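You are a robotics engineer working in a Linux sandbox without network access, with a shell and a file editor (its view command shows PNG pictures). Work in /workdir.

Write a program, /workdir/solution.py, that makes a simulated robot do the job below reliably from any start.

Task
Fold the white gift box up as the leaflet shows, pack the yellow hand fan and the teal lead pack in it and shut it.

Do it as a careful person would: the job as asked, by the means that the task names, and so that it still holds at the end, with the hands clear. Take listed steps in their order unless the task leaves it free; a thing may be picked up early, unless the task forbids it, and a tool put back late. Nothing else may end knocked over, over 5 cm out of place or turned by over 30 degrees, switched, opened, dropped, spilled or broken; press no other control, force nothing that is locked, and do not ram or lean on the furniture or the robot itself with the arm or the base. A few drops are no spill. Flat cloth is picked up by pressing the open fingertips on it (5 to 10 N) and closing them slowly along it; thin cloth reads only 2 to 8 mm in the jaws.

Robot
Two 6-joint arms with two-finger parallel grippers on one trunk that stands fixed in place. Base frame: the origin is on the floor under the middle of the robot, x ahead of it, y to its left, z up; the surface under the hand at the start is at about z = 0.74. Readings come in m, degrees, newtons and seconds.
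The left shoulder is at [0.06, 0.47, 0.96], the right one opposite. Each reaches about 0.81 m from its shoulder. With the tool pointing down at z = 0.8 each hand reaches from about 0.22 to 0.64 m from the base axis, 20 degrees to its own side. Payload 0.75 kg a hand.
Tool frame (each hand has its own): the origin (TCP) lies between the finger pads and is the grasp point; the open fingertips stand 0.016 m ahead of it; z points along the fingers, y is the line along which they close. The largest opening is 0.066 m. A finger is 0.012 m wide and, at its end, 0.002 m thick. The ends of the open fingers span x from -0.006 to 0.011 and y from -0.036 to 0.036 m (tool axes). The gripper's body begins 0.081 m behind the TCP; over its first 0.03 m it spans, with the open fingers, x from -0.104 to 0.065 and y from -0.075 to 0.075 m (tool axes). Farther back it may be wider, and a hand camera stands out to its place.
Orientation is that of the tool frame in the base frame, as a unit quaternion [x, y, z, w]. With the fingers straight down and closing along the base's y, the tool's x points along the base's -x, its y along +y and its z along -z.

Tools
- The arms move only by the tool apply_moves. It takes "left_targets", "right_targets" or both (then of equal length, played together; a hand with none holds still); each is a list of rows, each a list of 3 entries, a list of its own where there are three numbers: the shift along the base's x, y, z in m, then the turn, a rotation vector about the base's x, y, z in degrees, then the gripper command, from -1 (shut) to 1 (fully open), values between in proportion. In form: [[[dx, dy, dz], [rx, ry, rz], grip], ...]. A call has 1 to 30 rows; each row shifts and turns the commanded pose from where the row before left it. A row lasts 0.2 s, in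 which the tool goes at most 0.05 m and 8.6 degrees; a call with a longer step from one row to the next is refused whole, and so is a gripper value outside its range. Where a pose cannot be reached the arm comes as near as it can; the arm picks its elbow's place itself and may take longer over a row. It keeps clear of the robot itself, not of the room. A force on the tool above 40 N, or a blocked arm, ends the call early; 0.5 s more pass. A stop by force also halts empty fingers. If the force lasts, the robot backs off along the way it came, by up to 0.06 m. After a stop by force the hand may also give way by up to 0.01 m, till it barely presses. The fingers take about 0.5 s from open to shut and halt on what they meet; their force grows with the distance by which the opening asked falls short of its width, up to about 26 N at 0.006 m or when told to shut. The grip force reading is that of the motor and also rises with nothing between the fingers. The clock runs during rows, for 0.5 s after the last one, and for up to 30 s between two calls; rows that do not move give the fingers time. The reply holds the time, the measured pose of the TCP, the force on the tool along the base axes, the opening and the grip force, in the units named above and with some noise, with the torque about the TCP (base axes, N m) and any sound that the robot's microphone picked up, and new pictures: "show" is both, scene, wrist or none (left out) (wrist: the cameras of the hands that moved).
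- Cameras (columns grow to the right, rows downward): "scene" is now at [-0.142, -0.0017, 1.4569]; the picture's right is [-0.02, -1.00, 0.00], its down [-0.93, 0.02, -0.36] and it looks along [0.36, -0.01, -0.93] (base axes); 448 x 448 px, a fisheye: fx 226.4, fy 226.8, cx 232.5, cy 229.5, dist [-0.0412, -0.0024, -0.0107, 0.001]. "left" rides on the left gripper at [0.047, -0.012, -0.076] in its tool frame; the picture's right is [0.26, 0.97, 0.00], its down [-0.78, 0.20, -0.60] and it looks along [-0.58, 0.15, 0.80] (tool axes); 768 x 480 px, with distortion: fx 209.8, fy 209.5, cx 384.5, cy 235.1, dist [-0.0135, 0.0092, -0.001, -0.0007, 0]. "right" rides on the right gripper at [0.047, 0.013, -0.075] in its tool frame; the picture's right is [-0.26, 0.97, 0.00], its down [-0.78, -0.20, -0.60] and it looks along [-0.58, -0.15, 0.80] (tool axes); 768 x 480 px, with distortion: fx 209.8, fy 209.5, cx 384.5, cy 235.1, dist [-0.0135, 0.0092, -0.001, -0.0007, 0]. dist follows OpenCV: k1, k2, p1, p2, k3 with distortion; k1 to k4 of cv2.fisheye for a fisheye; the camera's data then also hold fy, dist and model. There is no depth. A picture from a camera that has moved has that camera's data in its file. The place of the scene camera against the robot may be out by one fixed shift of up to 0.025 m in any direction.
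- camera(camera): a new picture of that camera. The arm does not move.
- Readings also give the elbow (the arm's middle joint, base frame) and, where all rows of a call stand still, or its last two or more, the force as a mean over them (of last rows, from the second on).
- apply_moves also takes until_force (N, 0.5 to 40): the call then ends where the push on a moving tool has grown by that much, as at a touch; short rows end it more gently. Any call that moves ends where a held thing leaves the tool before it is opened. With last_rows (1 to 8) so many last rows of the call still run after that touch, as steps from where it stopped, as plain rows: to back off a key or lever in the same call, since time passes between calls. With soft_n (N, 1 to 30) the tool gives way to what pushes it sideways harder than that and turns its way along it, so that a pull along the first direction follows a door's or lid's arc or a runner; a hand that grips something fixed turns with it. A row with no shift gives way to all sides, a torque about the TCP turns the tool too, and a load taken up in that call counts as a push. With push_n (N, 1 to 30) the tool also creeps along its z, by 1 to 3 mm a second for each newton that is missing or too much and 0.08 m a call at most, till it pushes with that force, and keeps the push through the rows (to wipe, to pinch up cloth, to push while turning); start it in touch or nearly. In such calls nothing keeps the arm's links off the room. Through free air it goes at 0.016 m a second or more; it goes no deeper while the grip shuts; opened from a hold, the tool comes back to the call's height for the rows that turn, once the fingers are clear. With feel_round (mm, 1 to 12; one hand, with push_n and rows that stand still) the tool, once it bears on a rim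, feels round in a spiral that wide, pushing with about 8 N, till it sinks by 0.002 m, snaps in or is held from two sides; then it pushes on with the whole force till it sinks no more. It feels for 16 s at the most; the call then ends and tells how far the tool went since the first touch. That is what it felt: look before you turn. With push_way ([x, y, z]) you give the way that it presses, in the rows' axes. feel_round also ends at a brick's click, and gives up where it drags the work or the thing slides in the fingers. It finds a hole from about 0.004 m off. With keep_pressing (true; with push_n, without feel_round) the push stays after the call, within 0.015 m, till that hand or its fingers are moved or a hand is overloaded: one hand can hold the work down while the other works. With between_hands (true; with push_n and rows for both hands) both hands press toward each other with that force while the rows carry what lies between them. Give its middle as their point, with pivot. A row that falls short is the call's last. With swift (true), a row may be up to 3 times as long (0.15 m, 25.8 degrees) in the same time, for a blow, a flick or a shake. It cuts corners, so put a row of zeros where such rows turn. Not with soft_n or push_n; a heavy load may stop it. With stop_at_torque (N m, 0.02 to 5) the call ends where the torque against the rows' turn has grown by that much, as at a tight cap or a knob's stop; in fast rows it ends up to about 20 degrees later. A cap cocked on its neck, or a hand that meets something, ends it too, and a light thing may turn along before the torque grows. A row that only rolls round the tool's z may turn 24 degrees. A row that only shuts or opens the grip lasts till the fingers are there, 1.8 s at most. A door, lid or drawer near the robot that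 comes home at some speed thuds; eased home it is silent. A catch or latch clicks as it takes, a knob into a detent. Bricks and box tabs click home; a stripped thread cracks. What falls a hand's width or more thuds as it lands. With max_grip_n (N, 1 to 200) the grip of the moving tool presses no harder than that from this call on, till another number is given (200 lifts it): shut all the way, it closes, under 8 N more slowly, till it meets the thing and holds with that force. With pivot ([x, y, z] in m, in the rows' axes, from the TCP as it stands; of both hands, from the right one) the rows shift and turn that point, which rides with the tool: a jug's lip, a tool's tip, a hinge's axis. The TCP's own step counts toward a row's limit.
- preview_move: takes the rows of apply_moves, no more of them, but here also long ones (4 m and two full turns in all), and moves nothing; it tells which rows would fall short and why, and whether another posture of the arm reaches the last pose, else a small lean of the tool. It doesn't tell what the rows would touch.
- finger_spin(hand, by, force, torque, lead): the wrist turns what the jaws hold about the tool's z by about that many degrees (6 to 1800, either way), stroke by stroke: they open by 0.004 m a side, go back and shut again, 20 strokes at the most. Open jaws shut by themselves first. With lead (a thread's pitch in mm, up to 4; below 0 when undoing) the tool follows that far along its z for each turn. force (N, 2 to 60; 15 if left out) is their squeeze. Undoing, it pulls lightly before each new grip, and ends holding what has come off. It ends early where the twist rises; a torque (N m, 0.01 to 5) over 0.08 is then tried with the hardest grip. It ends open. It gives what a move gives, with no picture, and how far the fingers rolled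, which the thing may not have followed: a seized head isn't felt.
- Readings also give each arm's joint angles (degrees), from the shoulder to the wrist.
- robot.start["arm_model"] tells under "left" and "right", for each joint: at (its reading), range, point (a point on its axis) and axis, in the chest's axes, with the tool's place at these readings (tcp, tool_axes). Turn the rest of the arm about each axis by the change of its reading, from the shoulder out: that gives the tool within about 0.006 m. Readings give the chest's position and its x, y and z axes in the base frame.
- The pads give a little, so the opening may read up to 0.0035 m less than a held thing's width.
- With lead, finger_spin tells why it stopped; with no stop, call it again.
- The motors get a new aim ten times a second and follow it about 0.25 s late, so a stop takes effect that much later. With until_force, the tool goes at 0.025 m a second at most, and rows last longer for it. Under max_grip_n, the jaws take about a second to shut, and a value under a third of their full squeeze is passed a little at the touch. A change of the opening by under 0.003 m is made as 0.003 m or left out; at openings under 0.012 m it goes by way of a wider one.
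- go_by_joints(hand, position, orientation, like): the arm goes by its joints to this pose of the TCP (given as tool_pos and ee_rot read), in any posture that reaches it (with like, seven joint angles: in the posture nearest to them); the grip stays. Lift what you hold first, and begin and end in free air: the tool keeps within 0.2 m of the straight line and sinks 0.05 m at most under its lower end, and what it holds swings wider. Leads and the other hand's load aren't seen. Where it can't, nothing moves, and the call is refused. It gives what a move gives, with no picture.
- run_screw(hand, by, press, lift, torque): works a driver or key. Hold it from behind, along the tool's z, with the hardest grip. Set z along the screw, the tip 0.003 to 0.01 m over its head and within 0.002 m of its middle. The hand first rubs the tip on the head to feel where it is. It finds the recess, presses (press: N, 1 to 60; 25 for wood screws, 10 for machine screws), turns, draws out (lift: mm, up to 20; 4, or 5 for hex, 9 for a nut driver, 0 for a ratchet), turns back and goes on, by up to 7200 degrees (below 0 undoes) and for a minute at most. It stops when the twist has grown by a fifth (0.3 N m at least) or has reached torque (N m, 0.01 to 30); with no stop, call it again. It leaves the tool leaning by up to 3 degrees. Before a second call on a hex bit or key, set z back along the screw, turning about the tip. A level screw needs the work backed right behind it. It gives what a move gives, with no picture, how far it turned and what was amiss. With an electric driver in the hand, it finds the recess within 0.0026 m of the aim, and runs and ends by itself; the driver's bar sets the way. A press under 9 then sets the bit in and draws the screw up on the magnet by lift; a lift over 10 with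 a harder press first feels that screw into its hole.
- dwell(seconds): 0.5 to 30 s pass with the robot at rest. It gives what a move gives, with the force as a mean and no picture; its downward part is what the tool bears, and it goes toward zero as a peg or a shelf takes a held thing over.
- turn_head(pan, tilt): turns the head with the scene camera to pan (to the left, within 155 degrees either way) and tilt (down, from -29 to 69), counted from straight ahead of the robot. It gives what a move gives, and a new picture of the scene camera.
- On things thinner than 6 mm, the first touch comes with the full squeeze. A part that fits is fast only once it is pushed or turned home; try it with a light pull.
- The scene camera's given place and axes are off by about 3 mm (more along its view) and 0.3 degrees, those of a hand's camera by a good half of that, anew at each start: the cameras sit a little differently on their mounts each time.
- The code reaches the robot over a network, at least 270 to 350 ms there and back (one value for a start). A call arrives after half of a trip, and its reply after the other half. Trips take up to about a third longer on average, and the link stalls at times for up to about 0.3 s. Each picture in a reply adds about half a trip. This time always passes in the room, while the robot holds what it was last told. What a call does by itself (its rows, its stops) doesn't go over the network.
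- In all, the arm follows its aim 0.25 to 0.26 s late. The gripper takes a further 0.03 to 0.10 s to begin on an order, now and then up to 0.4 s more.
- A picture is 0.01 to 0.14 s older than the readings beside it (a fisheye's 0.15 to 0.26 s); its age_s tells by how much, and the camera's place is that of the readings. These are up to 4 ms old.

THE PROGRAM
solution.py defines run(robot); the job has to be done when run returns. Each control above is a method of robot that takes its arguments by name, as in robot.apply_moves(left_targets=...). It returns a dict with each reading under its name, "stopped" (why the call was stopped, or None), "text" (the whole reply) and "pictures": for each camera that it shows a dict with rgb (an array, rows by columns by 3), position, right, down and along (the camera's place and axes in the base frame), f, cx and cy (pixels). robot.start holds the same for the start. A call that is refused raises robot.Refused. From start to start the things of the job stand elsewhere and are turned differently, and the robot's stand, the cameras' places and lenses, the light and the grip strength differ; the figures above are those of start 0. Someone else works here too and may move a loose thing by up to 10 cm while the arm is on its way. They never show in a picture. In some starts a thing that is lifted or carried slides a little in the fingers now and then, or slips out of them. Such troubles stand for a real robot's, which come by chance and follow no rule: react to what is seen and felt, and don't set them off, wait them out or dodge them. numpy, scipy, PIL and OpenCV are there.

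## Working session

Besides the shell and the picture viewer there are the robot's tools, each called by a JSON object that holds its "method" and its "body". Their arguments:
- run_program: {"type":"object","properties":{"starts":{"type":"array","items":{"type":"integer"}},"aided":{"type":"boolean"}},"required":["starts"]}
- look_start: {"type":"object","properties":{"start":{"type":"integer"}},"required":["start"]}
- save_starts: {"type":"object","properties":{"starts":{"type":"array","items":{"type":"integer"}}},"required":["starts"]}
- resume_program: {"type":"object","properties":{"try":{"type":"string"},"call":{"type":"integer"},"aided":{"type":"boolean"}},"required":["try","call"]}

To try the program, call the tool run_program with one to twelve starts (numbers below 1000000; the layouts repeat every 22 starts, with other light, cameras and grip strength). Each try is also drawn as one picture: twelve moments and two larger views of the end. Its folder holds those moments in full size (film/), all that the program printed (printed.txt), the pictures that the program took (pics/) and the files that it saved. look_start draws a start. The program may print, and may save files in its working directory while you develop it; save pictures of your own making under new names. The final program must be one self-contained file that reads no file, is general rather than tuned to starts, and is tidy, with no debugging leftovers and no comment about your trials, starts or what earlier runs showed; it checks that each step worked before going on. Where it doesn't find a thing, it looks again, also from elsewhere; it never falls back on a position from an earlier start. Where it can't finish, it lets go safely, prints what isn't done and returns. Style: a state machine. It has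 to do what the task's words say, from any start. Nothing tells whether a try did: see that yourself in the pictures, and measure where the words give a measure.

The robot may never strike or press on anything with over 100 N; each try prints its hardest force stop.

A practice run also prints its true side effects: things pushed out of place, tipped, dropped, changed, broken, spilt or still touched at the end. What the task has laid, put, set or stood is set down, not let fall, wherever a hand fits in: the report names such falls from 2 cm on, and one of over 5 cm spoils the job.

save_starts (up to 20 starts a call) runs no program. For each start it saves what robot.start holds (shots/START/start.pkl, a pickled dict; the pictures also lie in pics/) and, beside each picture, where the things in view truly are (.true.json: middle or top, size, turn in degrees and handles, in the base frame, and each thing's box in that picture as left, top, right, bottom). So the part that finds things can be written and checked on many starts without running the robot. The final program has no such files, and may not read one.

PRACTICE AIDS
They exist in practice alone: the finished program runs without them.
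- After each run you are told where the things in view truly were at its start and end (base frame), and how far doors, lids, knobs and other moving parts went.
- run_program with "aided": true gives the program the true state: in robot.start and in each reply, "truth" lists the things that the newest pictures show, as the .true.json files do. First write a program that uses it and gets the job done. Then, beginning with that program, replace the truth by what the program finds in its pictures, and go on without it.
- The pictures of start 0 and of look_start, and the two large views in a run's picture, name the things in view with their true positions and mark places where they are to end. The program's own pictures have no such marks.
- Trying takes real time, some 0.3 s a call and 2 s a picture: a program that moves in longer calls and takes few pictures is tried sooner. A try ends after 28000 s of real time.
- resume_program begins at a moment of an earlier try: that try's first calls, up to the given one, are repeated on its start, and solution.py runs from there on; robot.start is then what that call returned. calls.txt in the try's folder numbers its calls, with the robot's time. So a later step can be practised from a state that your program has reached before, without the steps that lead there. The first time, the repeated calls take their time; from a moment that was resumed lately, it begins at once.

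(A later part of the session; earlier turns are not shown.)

View /workdir/v.png

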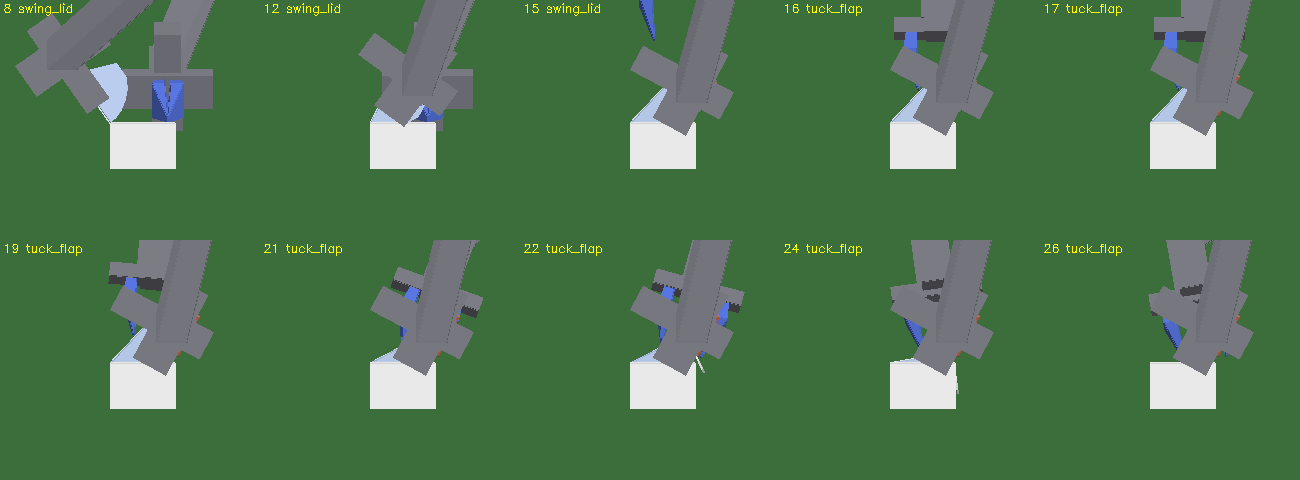

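```bash
cd /workdir && ls dev && wc -l dev/*.py && cat mr
```

```text
an1.py
an2.py
an3.py
an4.py
an5.py
an6.py
an7.py
an8.py
an9.py
b1.py
b2.py
b3.py
b4.py
b5.py
b6.py
b7.py
dbg.py
dry.py
e1.py
e2.py
e3.py
e4.py
e5.py
e6.py
kin.py
lg.py
mot0.py
mot1.py
ov.py
p1_arm.py
p2_box.py
p3_see.py
p4_move.py
p5_hands.py
p6_job.py
p7_pack.py
sheet.py
st.py
state.py
t1.py
t2.py
t3.py
t4.py
viewer.py
vis.py
x0.py
x1.py
x2.py
x3.py
x4.py
x5.py
    10 dev/an1.py
    36 dev/an2.py
    42 dev/an3.py
    15 dev/an4.py
    17 dev/an5.py
    18 dev/an6.py
    19 dev/an7.py
    21 dev/an8.py
    14 dev/an9.py
     3 dev/b1.py
     7 dev/b2.py
    23 dev/b3.py
    32 dev/b4.py
     7 dev/b5.py
    21 dev/b6.py
     3 dev/b7.py
    65 dev/dbg.py
    54 dev/dry.py
    19 dev/e1.py
    19 dev/e2.py
    26 dev/e3.py
    11 dev/e4.py
    10 dev/e5.py
    33 dev/e6.py
    30 dev/kin.py
    10 dev/lg.py
    49 dev/mot0.py
    72 dev/mot1.py
    18 dev/ov.py
   122 dev/p1_arm.py
   118 dev/p2_box.py
   237 dev/p3_see.py
   165 dev/p4_move.py
   121 dev/p5_hands.py
   225 dev/p6_job.py
   111 dev/p7_pack.py
    16 dev/sheet.py
     1 dev/st.py
     4 dev/state.py
    14 dev/t1.py
    10 dev/t2.py
     8 dev/t3.py
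    13 dev/t4.py
    73 dev/viewer.py
    24 dev/vis.py
    52 dev/x0.py
    32 dev/x1.py
    47 dev/x2.py
    18 dev/x3.py
    45 dev/x4.py
    20 dev/x5.py
  2180 total
#!/bin/bash
# mr BODY [RUN CALL] : build with the debug harness, optionally from a saved moment
cd /workdir/dev; ST=""
if [ -n "$2" ]; then python3 state.py $2 $3; ST=st.py; fi
../mk p[1-9]_*.py $ST dbg.py $1.py
```

```bash
cd /workdir && cat dev/p7_pack.py && cat dev/b7*
```

```text
# ---------------------------------------------------------------- packing and shutting

class Packing(Job):

    def thing_grip(self, name, place, flip, gap, rise=0):
        """The pose that holds a thing which lies at place (x, y, yaw); flip (1 or -1) tells which way round the hand is."""
        thing = THINGS[name]
        R = rot_z(place[2])
        return Pose([place[0], place[1], TABLE + rise] + R @ thing.grip, tool_axes(R @ thing.along, R @ Y * flip), gap)

    def spin(self, hand, pose):
        q = pose.joints(hand)
        return 999 if q is None else abs(q[5])

    def take(self, name, place, goal):
        """Picks a thing up so that it can be set down at goal. Gives the way round that the hand holds it."""
        hand = THINGS[name].hand
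        flip = min((1, -1), key=lambda flip: max(self.spin(hand, self.thing_grip(name, at, flip, 0)) for at in (place, goal)))
        grip = partial(self.thing_grip, name, place, flip)
        self.travel({hand: grip(OPEN, 60)}, rest=1, show='wrist')
        self.settle(hand)
        self.sure(self.move({hand: [grip(OPEN), grip(0)]}, step=12, rest=4, show='wrist'))
        self.note('width', self.gap(hand))
        self.sure(self.move({hand: grip(0, 15)}, step=5, rest=1, show='wrist'))
        return flip

    def pack(self, name, place):
        thing = THINGS[name]
        hand = thing.hand
        goal = [*self.box.point(*thing.bed[:2], 0)[:2], self.box.place[2] + thing.bed[2]]
        flip = self.take(name, place, goal)
        width = self.gap(hand)

        def grip(gap, rise):
            return self.thing_grip(name, goal, flip, gap, rise + CARD)

        self.travel({hand: grip(0, 95)}, rest=1, show='wrist')
        self.settle(hand)
        self.sure(self.move({hand: [grip(0, 40), grip(0, 10)]}, step=12, rest=1, show='wrist'))
        self.sure(self.move({hand: grip(0, 1)}, step=3, rest=1, show='wrist'))
        self.sure(self.move({hand: grip(width + 8, 1)}, rest=2, show='wrist'))
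        if thing.shove:
            way = self.box.axes @ X
            self.sure(self.move({hand: [grip(width + 8, 24), grip(0, 24).but(-22 * way)]}, step=10, rest=2))
            self.sure(self.move({hand: [grip(0, 2).but(-22 * way), grip(0, 2).but(12 * way), grip(0, 2)]}, step=6, show='wrist'))
        pose = self.goal[hand]
        self.sure(self.move({hand: pose.but(-pose.axes[:, 2] * 20 + 80 * UP)}, step=15, rest=1, show='wrist'))
        self.travel({hand: self.aside(hand)}, rest=1, show='both')

    def lid_shape(self, lid, flap):
        """The box with its lid at this angle to the table, and the flap folded so far."""
        self.shape = Box(self.box.place, {**self.box.folds, 'lid': lid - self.box.folds['back'], 'flap': flap})
        return self.shape.frames()

    def flap_grip(self, hand, lid, flap, gap=0, out=0):
        return self.at(hand, [233 + 38, 95 + out, 0], -Y, UP, gap, frame=self.lid_shape(lid, flap)['flap'])

    def corner_grip(self, hand, lid, flap, reach, tool):
        """Straddles the edge between lid and flap; the flap is touched at that reach from it."""
        self.lid_shape(lid, flap)
        corner = arc(np.array([HALF_W, 25, HEIGHT + CARD / 2]), X, lid, 104.5)
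        tip = arc(corner, X, lid + flap, reach) - arc(0, X, lid + flap + 90, CARD / 2)
        closing, normal = arc(0, X, tool - 90, 1), arc(0, X, lid - 90, 1)
        gap = ((corner - tip) @ normal + CARD / 2) / (-closing @ normal)
        return self.at(hand, tip, arc(0, X, tool, 1) * cos(12) - Y * sin(12), closing, gap, 1)

    def swing_lid(self, hand):
        """Lifts the lid by a wing, takes it over by the flap, and swings it over the box while folding the flap."""
        other, grip = OTHER[hand], partial(self.flap_grip, hand)
        lid = self.box.folds['lid'] + self.box.folds['back']
        self.pinch_wing(other, 90, lid)
        self.sure(self.move({other: [self.wing_grip(other, 90, angle, 92) for angle in (20, 40, 55)]}, step=10, rest=1, show='both'))
        self.box.folds['lid'] = -35
        self.travel({hand: grip(55, 0, 60, 45)})
        self.settle(hand)
        self.sure(self.move({hand: [grip(55, 0, 60), grip(55, 0)]}, step=12, rest=3, show='both'))
        self.sure(self.move({other: [self.wing_grip(other, 90, 55, 92, 40), self.wing_grip(other, 90, 55, 92, 40, 60)]}, step=15))
        rim = self.at(other, [-42, 106, HEIGHT + 8], lean(65), X)
        self.sure(self.move({other: [self.at(other, [-30, 140, 170], lean(30), X), rim.but(10 * UP)]}, rest=1, show='both'))
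        self.sure(self.move({other: [rim, rim.but(force=-11 * UP)]}, step=4, rest=1, show='both'))
        for angles in ((75, 20), (95, 50), (108, 75), (118, 98), (120, 75)):
            self.sure(self.move({hand: grip(*angles)}, step=10, rest=1, show='both'))
        self.sure(self.move({other: [rim, self.at(other, [-42, 150, 110], lean(60), X), self.at(other, [-20, 150, 215], lean(15), X, OPEN)]}))
        self.sure(self.move({hand: grip(133, 75)}, step=10, rest=1, show='both'))

    def tuck_flap(self, hand):
        """Takes the lid over by its front edge, squeezes the flap in behind the front wall and presses the lid shut."""
        other, grip = OTHER[hand], partial(self.corner_grip, hand)
        first = grip(133, 75, 46, 270)
        self.sure(self.move({hand: [first.but(50 * UP, gap=OPEN), first.but(gap=OPEN)]}, step=15, rest=1, show='both'))
        self.sure(self.move({other: [self.flap_grip(other, 133, 75, 24), self.flap_grip(other, 133, 75, 24, 45)]}, step=15, rest=1, show='both'))
        for step in ((133, 95, 42, 272), (133, 112, 40, 275), (142, 112, 38, 282), (152, 110, 36, 290)):
            self.sure(self.move({hand: grip(*step)}, step=6, rest=1, show='both', sliding=True))

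        def pressing(lid, tool, down=0):
            self.lid_shape(lid, 92)
            tip = arc(np.array([HALF_W, 25, HEIGHT + CARD]), X, lid, 60)
            return self.at(hand, tip, arc(0, X, tool, 1) * cos(12) - Y * sin(12), arc(0, X, tool + 90, 1), OPEN, 1, -down * UP)

        for step in ((153, 285), (160, 270), (170, 262), (180, 260), (180, 260, 6), (180, 260, 12)):
            self.sure(self.move({hand: pressing(*step)}, step=6, rest=1, show='both', sliding=True))
        self.sure(self.move({hand: self.goal[hand].but(60 * UP, force=(0, 0, 0))}, step=10, rest=5, show='both'))


class Thing:
    def __init__(self, hand, grip, along, bed, shove):
        self.hand, self.grip, self.along, self.bed, self.shove = hand, np.array(grip, float), along, bed, shove


THINGS = {'lead pack': Thing('right', (0, 0, 7), lean(0, -15), (4, 54, -90), True),
          'hand fan': Thing('left', (-4, 0, 14), lean(0, -10), (-4, 0, 90), False)}
def body(m):
    m.quiet=False; m.swing_lid('left'); m.tuck_flap('right')
    m.call('dwell',seconds=10); m.travel({h:m.aside(h) for h in HANDS},rest=1,show='both')
```

```bash
cd /workdir && cat dev/p1_arm.py dev/p2_box.py dev/p4_move.py
```

```text
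"""Fold the white gift box, pack the hand fan and the lead pack in it, and shut it."""
import re
from functools import partial

import cv2
import numpy as np
from scipy.spatial.transform import Rotation

# ---------------------------------------------------------------- geometry and kinematics
# Lengths are in mm and angles in degrees throughout; only the robot's own calls use metres.

HANDS = ('left', 'right')
SIDE = {'left': 1, 'right': -1}
OTHER = {'left': 'right', 'right': 'left'}
TABLE = 740.0
UP = np.array([0.0, 0.0, 1.0])
TIP = np.array([2.5, 0.0, 16.0])            # middle of the shut fingertips in the tool frame
UPPER_ARM = np.array([59.55, 0.0, 300.0])
FOREARM, WRIST = 300.0, 199.8
JOINT_MIN = np.array([-175, -104, 14, -175, -105, -175])
JOINT_MAX = np.array([175, 70, 178, 175, 126, 175])


def sin(a):
    return np.sin(np.radians(a))


def cos(a):
    return np.cos(np.radians(a))


def atan2(y, x):
    return np.degrees(np.arctan2(y, x))


def wrap(a):
    return (a + 180) % 360 - 180


def unit(v):
    v = np.asarray(v, float)
    return v / (np.linalg.norm(v, axis=-1, keepdims=True) + 1e-12)


def rot_x(a):
    return np.array([[1, 0, 0], [0, cos(a), -sin(a)], [0, sin(a), cos(a)]])


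def rot_y(a):
    return np.array([[cos(a), 0, sin(a)], [0, 1, 0], [-sin(a), 0, cos(a)]])


def rot_z(a):
    return np.array([[cos(a), -sin(a), 0], [sin(a), cos(a), 0], [0, 0, 1]])


def to_matrix(v):
    return Rotation.from_rotvec(v, degrees=True).as_matrix()


def to_vector(R):
    return Rotation.from_matrix(R).as_rotvec(degrees=True)


def tool_axes(along, closing):
    """Tool orientation with the fingers along one direction and closing as near as can be along another."""
    z = unit(along)
    y = unit(closing - z * np.dot(closing, z))
    return np.array([np.cross(y, z), y, z]).T


def shoulder(hand):
    return np.array([60.0, 470.0 * SIDE[hand], 960.0])


def chain(hand, q):
    """Elbow, wrist, tool orientation and the six joint axes."""
    s = SIDE[hand]
    waist = rot_z(-s * q[0])
    upper = waist @ rot_y(q[1])
    fore = upper @ rot_y(q[2])
    rolled = fore @ rot_z(-s * q[3])
    R = rolled @ rot_y(q[4]) @ rot_z(-s * q[5])
    elbow = shoulder(hand) + upper @ UPPER_ARM
    axes = [-s * UP, waist[:, 1], waist[:, 1], -s * fore[:, 2], rolled[:, 1], -s * R[:, 2]]
    return elbow, elbow + fore[:, 2] * FOREARM, R, axes


def forward(hand, q):
    _, wrist, R, _ = chain(hand, q)
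    return wrist + R[:, 2] * WRIST, R


def inverse(hand, p, R, near=None):
    """Joint angles for a TCP pose, with the wrist bent as at `near` or else down; None if it is out of reach."""
    s = SIDE[hand]
    w = p - R[:, 2] * WRIST - shoulder(hand)
    upper, offset = np.linalg.norm(UPPER_ARM), atan2(UPPER_ARM[0], UPPER_ARM[2])
    c = (w @ w - upper ** 2 - FOREARM ** 2) / (2 * upper * FOREARM)
    if abs(c) > 1:
        return None
    bend, waist = np.degrees(np.arccos(c)), atan2(w[1], w[0])
    lift = atan2(np.hypot(w[0], w[1]), w[2]) - atan2(FOREARM * sin(bend), upper + FOREARM * c) - offset
    M = (rot_z(waist) @ rot_y(lift + bend + offset)).T @ R
    pitch = np.degrees(np.arccos(np.clip(M[2, 2], -1, 1)))
    roll, spin = -s * atan2(M[1, 2], M[0, 2]), -s * atan2(M[2, 1], -M[2, 0])
    arm = [-s * waist, lift, bend + offset]
    postures = [np.array(arm + [roll, pitch, spin]), np.array(arm + [wrap(roll + 180), -pitch, wrap(spin + 180)])]
    return postures[0] if near is None else min(postures, key=lambda q: np.abs(q - near).sum())


def motor_aim(hand, q, lean):
    """The aim under which the soft joints come to rest at q; lean (-1 to 1) is the way each one last turned."""
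    elbow, wrist, R, axes = chain(hand, q)
    origins = [shoulder(hand)] * 2 + [elbow] + [wrist] * 3
    weights = (((origins[0] + elbow) / 2, 7.8, 2), ((elbow + wrist) / 2, 7.8, 3), (wrist + R[:, 2] * 80, 8.8, 6))
    load = np.array([sum(axes[j] @ np.cross(at - origins[j], -UP) * n for at, n, upto in weights if j < upto)
                     for j in range(6)]) / 1000
    friction = np.array([0.11, 0.15 + 0.14 * abs(load[1]), 0.33, 0.13, 0.23, 0.18])
    return q + friction * lean - load * [0, 0.19, 0.13, 0.6, 0.3, 0]


# ---------------------------------------------------------------- the box
# Box frame: origin under the middle of the floor, x toward the lid, y to the left.

CARD = 1.5
HALF_W, HALF_L, HEIGHT = 53.5, 118.2, 75.0


def _panels():
    """name -> (parent, point on the hinge, way the flat panel runs from the hinge, outline)."""
    def both(half):
        return half + [(x, -y) for x, y in half[::-1]]

    ear = [(126.5, 116), (124.5, 139), (112.5, 164), (58, 164), (55.3, 160), (55.3, 116)]
    wing = [(229, 110), (204, 175.5), (175, 175.5), (158, 165), (146, 152), (136, 137), (131, 123), (129.5, 110)]
    panels = {
        'floor': (None, (0, 0), (0, 0), both([(-53.5, 118.2), (53.5, 118.2)])),
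        'front': ('floor', (-53.5, 0), (-1, 0), both([(-128.5, 116), (-53.5, 116)])),
        'back': ('floor', (53.5, 0), (1, 0), both([(53.5, 116), (128.5, 116)])),
        'lid': ('back', (128.5, 0), (1, 0), both([(128.5, 110), (233, 110)])),
        'flap': ('lid', (233, 0), (1, 0), both([(233, 106.5), (281, 106.5), (296, 100), (302.5, 85)])),
    }
    for hand, s in SIDE.items():
        for name, parent, y, outline in (
                ('front ear', 'front', 116, [(-x, y) for x, y in ear]),
                ('back ear', 'back', 116, ear),
                ('wing', 'lid', 110, wing),
                ('outer', 'floor', 118.2, [(-54, 118.2), (-54, 193.3), (54, 193.3), (54, 118.2)]),
                ('top', hand + ' outer', 193.3, [(-51.5, 193.3), (-51.5, 198), (51.5, 198), (51.5, 193.3)]),
                ('inner', hand + ' top', 198, [(-51, 198), (-48.5, 271.5), (48.5, 271.5), (51, 198)])):
            panels[hand + ' ' + name] = (parent, (0, s * y), (0, s), [(x, s * y) for x, y in outline])
    return {name: (parent, np.array([*hinge, 0.0]), np.array([*out, 0.0]), np.array(outline, float))
            for name, (parent, hinge, out, outline) in panels.items()}


PANELS = _panels()
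NAMES = list(PANELS)
FOLDS = NAMES[1:]


def _edge_samples():
    """Points along the panels' edges: panel number, place, outward direction and whether it is a cut edge."""
    rows = []
    for i, (parent, hinge, out, outline) in enumerate(PANELS.values()):
        children = [p for p in PANELS.values() if p[0] == NAMES[i]]
        for a, b in zip(outline, np.roll(outline, -1, axis=0)):
            length = np.linalg.norm(b - a)
            normal = unit([b[1] - a[1], a[0] - b[0]])
            normal *= np.sign(normal @ (a - outline.mean(0)))
            if length < 10:
                continue
            for t in np.arange(3, length - 2, 5) / length:
                at = a + t * (b - a)
                crease = any(abs((at - h[:2]) @ o[:2]) < 0.5 and o.any() for _, h, o, _ in children + [PANELS[NAMES[i]]])
                notch = at[0] < -128 and abs(at[1]) < 12
                tab = abs(at[1]) > 271 and 17 < abs(at[0]) < 39
                if not notch and not tab:
                    rows.append((i, *at, *normal, not crease))
    rows = np.array(rows)
    flat = np.zeros((len(rows), 1))
    return rows[:, 0].astype(int), np.c_[rows[:, 1:3], flat], np.c_[rows[:, 3:5], flat], rows[:, 5] > 0


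EDGE_PANEL, EDGE_AT, EDGE_OUT, EDGE_CUT = _edge_samples()


def lineage(name):
    return [name] + lineage(PANELS[name][0]) if name else []


CARRIES = np.array([[fold in lineage(name) for fold in FOLDS] for name in NAMES])


class Box:
    """Where the box lies (x, y, yaw) and how far each crease is folded."""

    def __init__(self, place, folds=None):
        self.place = np.array(place, float)
        self.folds = dict(folds or dict.fromkeys(FOLDS, 0.0))

    def copy(self):
        return Box(self.place, self.folds)

    @property
    def axes(self):
        return rot_z(self.place[2])

    def point(self, x, y, z):
        return self.axes @ [x, y, z] + [self.place[0], self.place[1], TABLE]

    def local(self, p):
        return (p - self.point(0, 0, 0)) @ self.axes

    def frames(self):
        """name -> (R, t) that takes a point of the flat blank's middle plane to the room."""
        frames = {'floor': (self.axes, self.point(0, 0, CARD / 2))}
        for name in FOLDS:
            parent, hinge, out, _ = PANELS[name]
            R, t = frames[parent]
            turn = (rot_y(-out[0] * self.folds[name]) if out[0] else rot_x(out[1] * self.folds[name]))
            frames[name] = (R @ turn, t + R @ (hinge - turn @ hinge))
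        return frames


def first_hit(frames, origin, through):
    """How far each ray from origin goes till it meets card, as a share of the way to its point `through`."""
    nearest = np.full(len(through), np.inf)
    for name, (R, t) in frames.items():
        start, way = (origin - t) @ R, (through - origin) @ R
        share = -start[2] / np.where(np.abs(way[:, 2]) < 1e-9, 1e-9, way[:, 2])
        at = start[:2] + share[:, None] * way[:, :2]
        outline = PANELS[name][3]
        side = np.roll(outline, -1, axis=0) - outline
        cross = side[:, 0] * (at[:, 1:] - outline[:, 1]) - side[:, 1] * (at[:, :1] - outline[:, 0])
        inside = ((cross >= 0).all(1) | (cross <= 0).all(1)) & (share > 0)
        nearest = np.where(inside, np.minimum(nearest, share), nearest)
    return nearest


# ---------------------------------------------------------------- moving

class Trouble(Exception):
    """A step did not go as it should."""


class Pose:
    """Middle of the fingertips, tool axes, opening of the jaws, and the force that the tips are to exert."""

    def __init__(self, tip, axes, gap=0.0, force=(0, 0, 0)):
        self.tip, self.axes, self.gap, self.force = np.array(tip, float), axes, gap, np.array(force, float)

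    def but(self, by=(0, 0, 0), **changes):
        pose = Pose(**{**vars(self), **changes})
        pose.tip = pose.tip + by
        return pose

    def toward(self, goal, share):
        turn = to_matrix(to_vector(goal.axes @ self.axes.T) * share)
        return Pose(self.tip + (goal.tip - self.tip) * share, turn @ self.axes,
                    self.gap + (goal.gap - self.gap) * share, self.force + (goal.force - self.force) * share)

    def joints(self, hand, near=None):
        return inverse(hand, self.tip - self.axes @ TIP, self.axes, near)


def levers(hand, q):
    """Torque about each joint (N m) for each newton at the fingertips."""
    elbow, wrist, R, axes = chain(hand, q)
    tip = wrist + R @ (TIP + [0, 0, WRIST])
    return np.cross(axes, tip - np.array([shoulder(hand)] * 2 + [elbow] + [wrist] * 3)) / 1000


class Arms:
    """Moves the fingertips to true poses, allowing for the soft joints and the errors of their readings."""

    STIFFNESS = np.radians([43, 265, 227, 10, 37, 10])      # N m a degree
    FRICTION = np.array([0.1, 4.6, 1.3, 0.04, 0.15, 0.04])  # N m

    def __init__(self, robot):
        self.robot, self.reply, self.sight = robot, robot.start, Sight()
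        self.aim, self.goal, self.lean, self.clicks = {}, {}, {}, 0
        self.trim = {hand: np.zeros(6) for hand in HANDS}
        for hand in HANDS:
            self.take_over(hand, self.gap(hand))

    def call(self, control, **arguments):
        reply = getattr(self.robot, control)(**arguments)
        self.reply = {**self.reply, 'pictures': {}, **reply}
        self.clicks += sum(line.count('click') for line in reply['text'].splitlines() if line.startswith('heard'))
        return self.reply

    def read_pose(self, hand):
        return np.array(self.reply[hand + '_tool_pos']) * 1000, Rotation.from_quat(self.reply[hand + '_ee_rot']).as_matrix()

    def offsets(self, hand):
        return self.sight.error[hand][:6]

    def joints(self, hand):
        q = joint_readings(self.reply, hand)
        exact = inverse(hand, *self.read_pose(hand), q)
        return (q if exact is None or np.abs(exact - q).max() > 2 else exact) + self.offsets(hand)

    def gap(self, hand):
        return self.reply[hand + '_width'] * 1000

    def pose(self, hand):
        p, R = forward(hand, self.joints(hand))
        return Pose(p + R @ TIP, R, self.gap(hand))

    def felt(self, hand):
        """The force that the fingertips exert, from how far the joints have given way."""
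        q = self.joints(hand) - self.offsets(hand)
        aim = inverse(hand, *self.aim[hand], q)
        torque = (aim - self.trim[hand] - motor_aim(hand, q, self.lean[hand])) * self.STIFFNESS
        return np.linalg.lstsq(levers(hand, q) / self.FRICTION[:, None], torque / self.FRICTION, rcond=None)[0]

    def take_over(self, hand, gap):
        self.aim[hand], self.goal[hand], self.lean[hand] = self.read_pose(hand), self.pose(hand).but(gap=gap), np.zeros(6)

    def jump(self, hand, pose):
        """Goes to a pose by the joints, which also puts the robot's aim and ours in step again."""
        now = self.joints(hand)
        q = pose.joints(hand, now)
        self.aim[hand] = p, R = self._aim(hand, pose, q)
        self.call('go_by_joints', hand=hand, position=(p / 1000).tolist(), orientation=Rotation.from_matrix(R).as_quat().tolist(),
                  like=np.insert(q - self.offsets(hand), 2, 0).tolist())
        self.goal[hand] = pose

    def _aim(self, hand, pose, q):
        aim = motor_aim(hand, q - self.offsets(hand), self.lean[hand]) + self.trim[hand]
        return forward(hand, aim + levers(hand, q) @ pose.force / self.STIFFNESS)

    def _row(self, hand, pose, q):
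        """The row that takes the aim on to pose, and the joints there."""
        after = pose.joints(hand, q)
        if after is None:
            raise Trouble(f'the {hand} hand cannot reach {pose.tip.round()}')
        self.lean[hand] = np.clip(self.lean[hand] + (after - q) / 0.04, -1, 1)
        p, R = self._aim(hand, pose, after)
        shift, turn = p - self.aim[hand][0], to_vector(R @ self.aim[hand][1].T)
        if np.linalg.norm(shift) + np.linalg.norm(turn) < 1e-6:
            shift, turn = np.zeros(3), np.zeros(3)
        share = min(1, 49 / (np.linalg.norm(shift) + 1e-9), 8.5 / (np.linalg.norm(turn) + 1e-9))
        self.aim[hand] = (self.aim[hand][0] + shift * share, to_matrix(turn * share) @ self.aim[hand][1])
        return [(shift * share / 1000).tolist(), (turn * share).tolist(), float(np.clip(pose.gap / 33 - 1, -1, 1))], after

    def _steps(self, paths, step, turn):
        """The poses of each hand from row to row."""
        paths = {hand: [self.goal[hand]] + (path if isinstance(path, list) else [path]) for hand, path in paths.items()}
        steps = []
        for i in range(1, max(map(len, paths.values()))):
            legs = {hand: (path[min(i, len(path)) - 1], path[min(i, len(path) - 1)]) for hand, path in paths.items()}
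            count = 1 + int(max(max(np.linalg.norm(b.tip - a.tip) / step, np.linalg.norm(b.force - a.force) / 4,
                                    np.linalg.norm(to_vector(b.axes @ a.axes.T)) / turn) for a, b in legs.values()) - 1e-6)
            steps += [{hand: a.toward(b, k / count) for hand, (a, b) in legs.items()} for k in range(1, count + 1)]
        return steps

    def move(self, paths, step=30, turn=7, rest=0, show='none', sliding=False, **options):
        """Takes each hand in paths through its poses, by at most step mm and turn degrees in 0.2 s.

        Tells whether it got through. With sliding, card may slip out of the jaws on the way."""
        steps = self._steps(paths, step, turn)
        steps += steps[-1:] * rest
        while steps:
            targets = {}
            for hand in paths:
                q, targets[hand + '_targets'] = self.goal[hand].joints(hand, self.joints(hand)), []
                for poses in steps[:30]:
                    row, q = self._row(hand, poses[hand], q)
                    targets[hand + '_targets'].append(row)
                    self.goal[hand] = poses[hand]
            self.call('apply_moves', show=show if len(steps) <= 30 else 'none', **targets, **options)
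            why = self.reply['stopped'] or ''
            if why or 'out of reach' in self.reply['text']:
                self.recover(paths)
                if not (sliding and 'left the tool' in why):
                    return False
                steps = steps[min(int(re.search(r'row (\d+)', why).group(1)), len(steps) - 1):]
            else:
                steps = steps[30:]
        return True

    def recover(self, moved):
        """After a stop, which makes both arms go slack: those that moved stay put, the other takes up its goal again."""
        why = self.reply['stopped']
        goals = {hand: self.pose(hand).but(gap=self.goal[hand].gap) if hand in moved else self.goal[hand] for hand in HANDS}
        for hand in sorted(HANDS, key=lambda hand: hand in moved):
            self.jump(hand, goals[hand])
        self.reply['stopped'] = why

    def settle(self, *hands):
        """In free air: learns what the joints fall short by, and makes up for it from now on."""
        for hand in hands:
            q = self.joints(hand)
            self.trim[hand] = self.trim[hand] + 0.7 * (self.goal[hand].joints(hand, q) - q)

    def view(self, camera):
        if camera not in self.reply['pictures']:
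            self.call('camera', camera=camera)
        view = View(camera, self.reply)
        view.locate(self.sight.error[camera])
        return view
```

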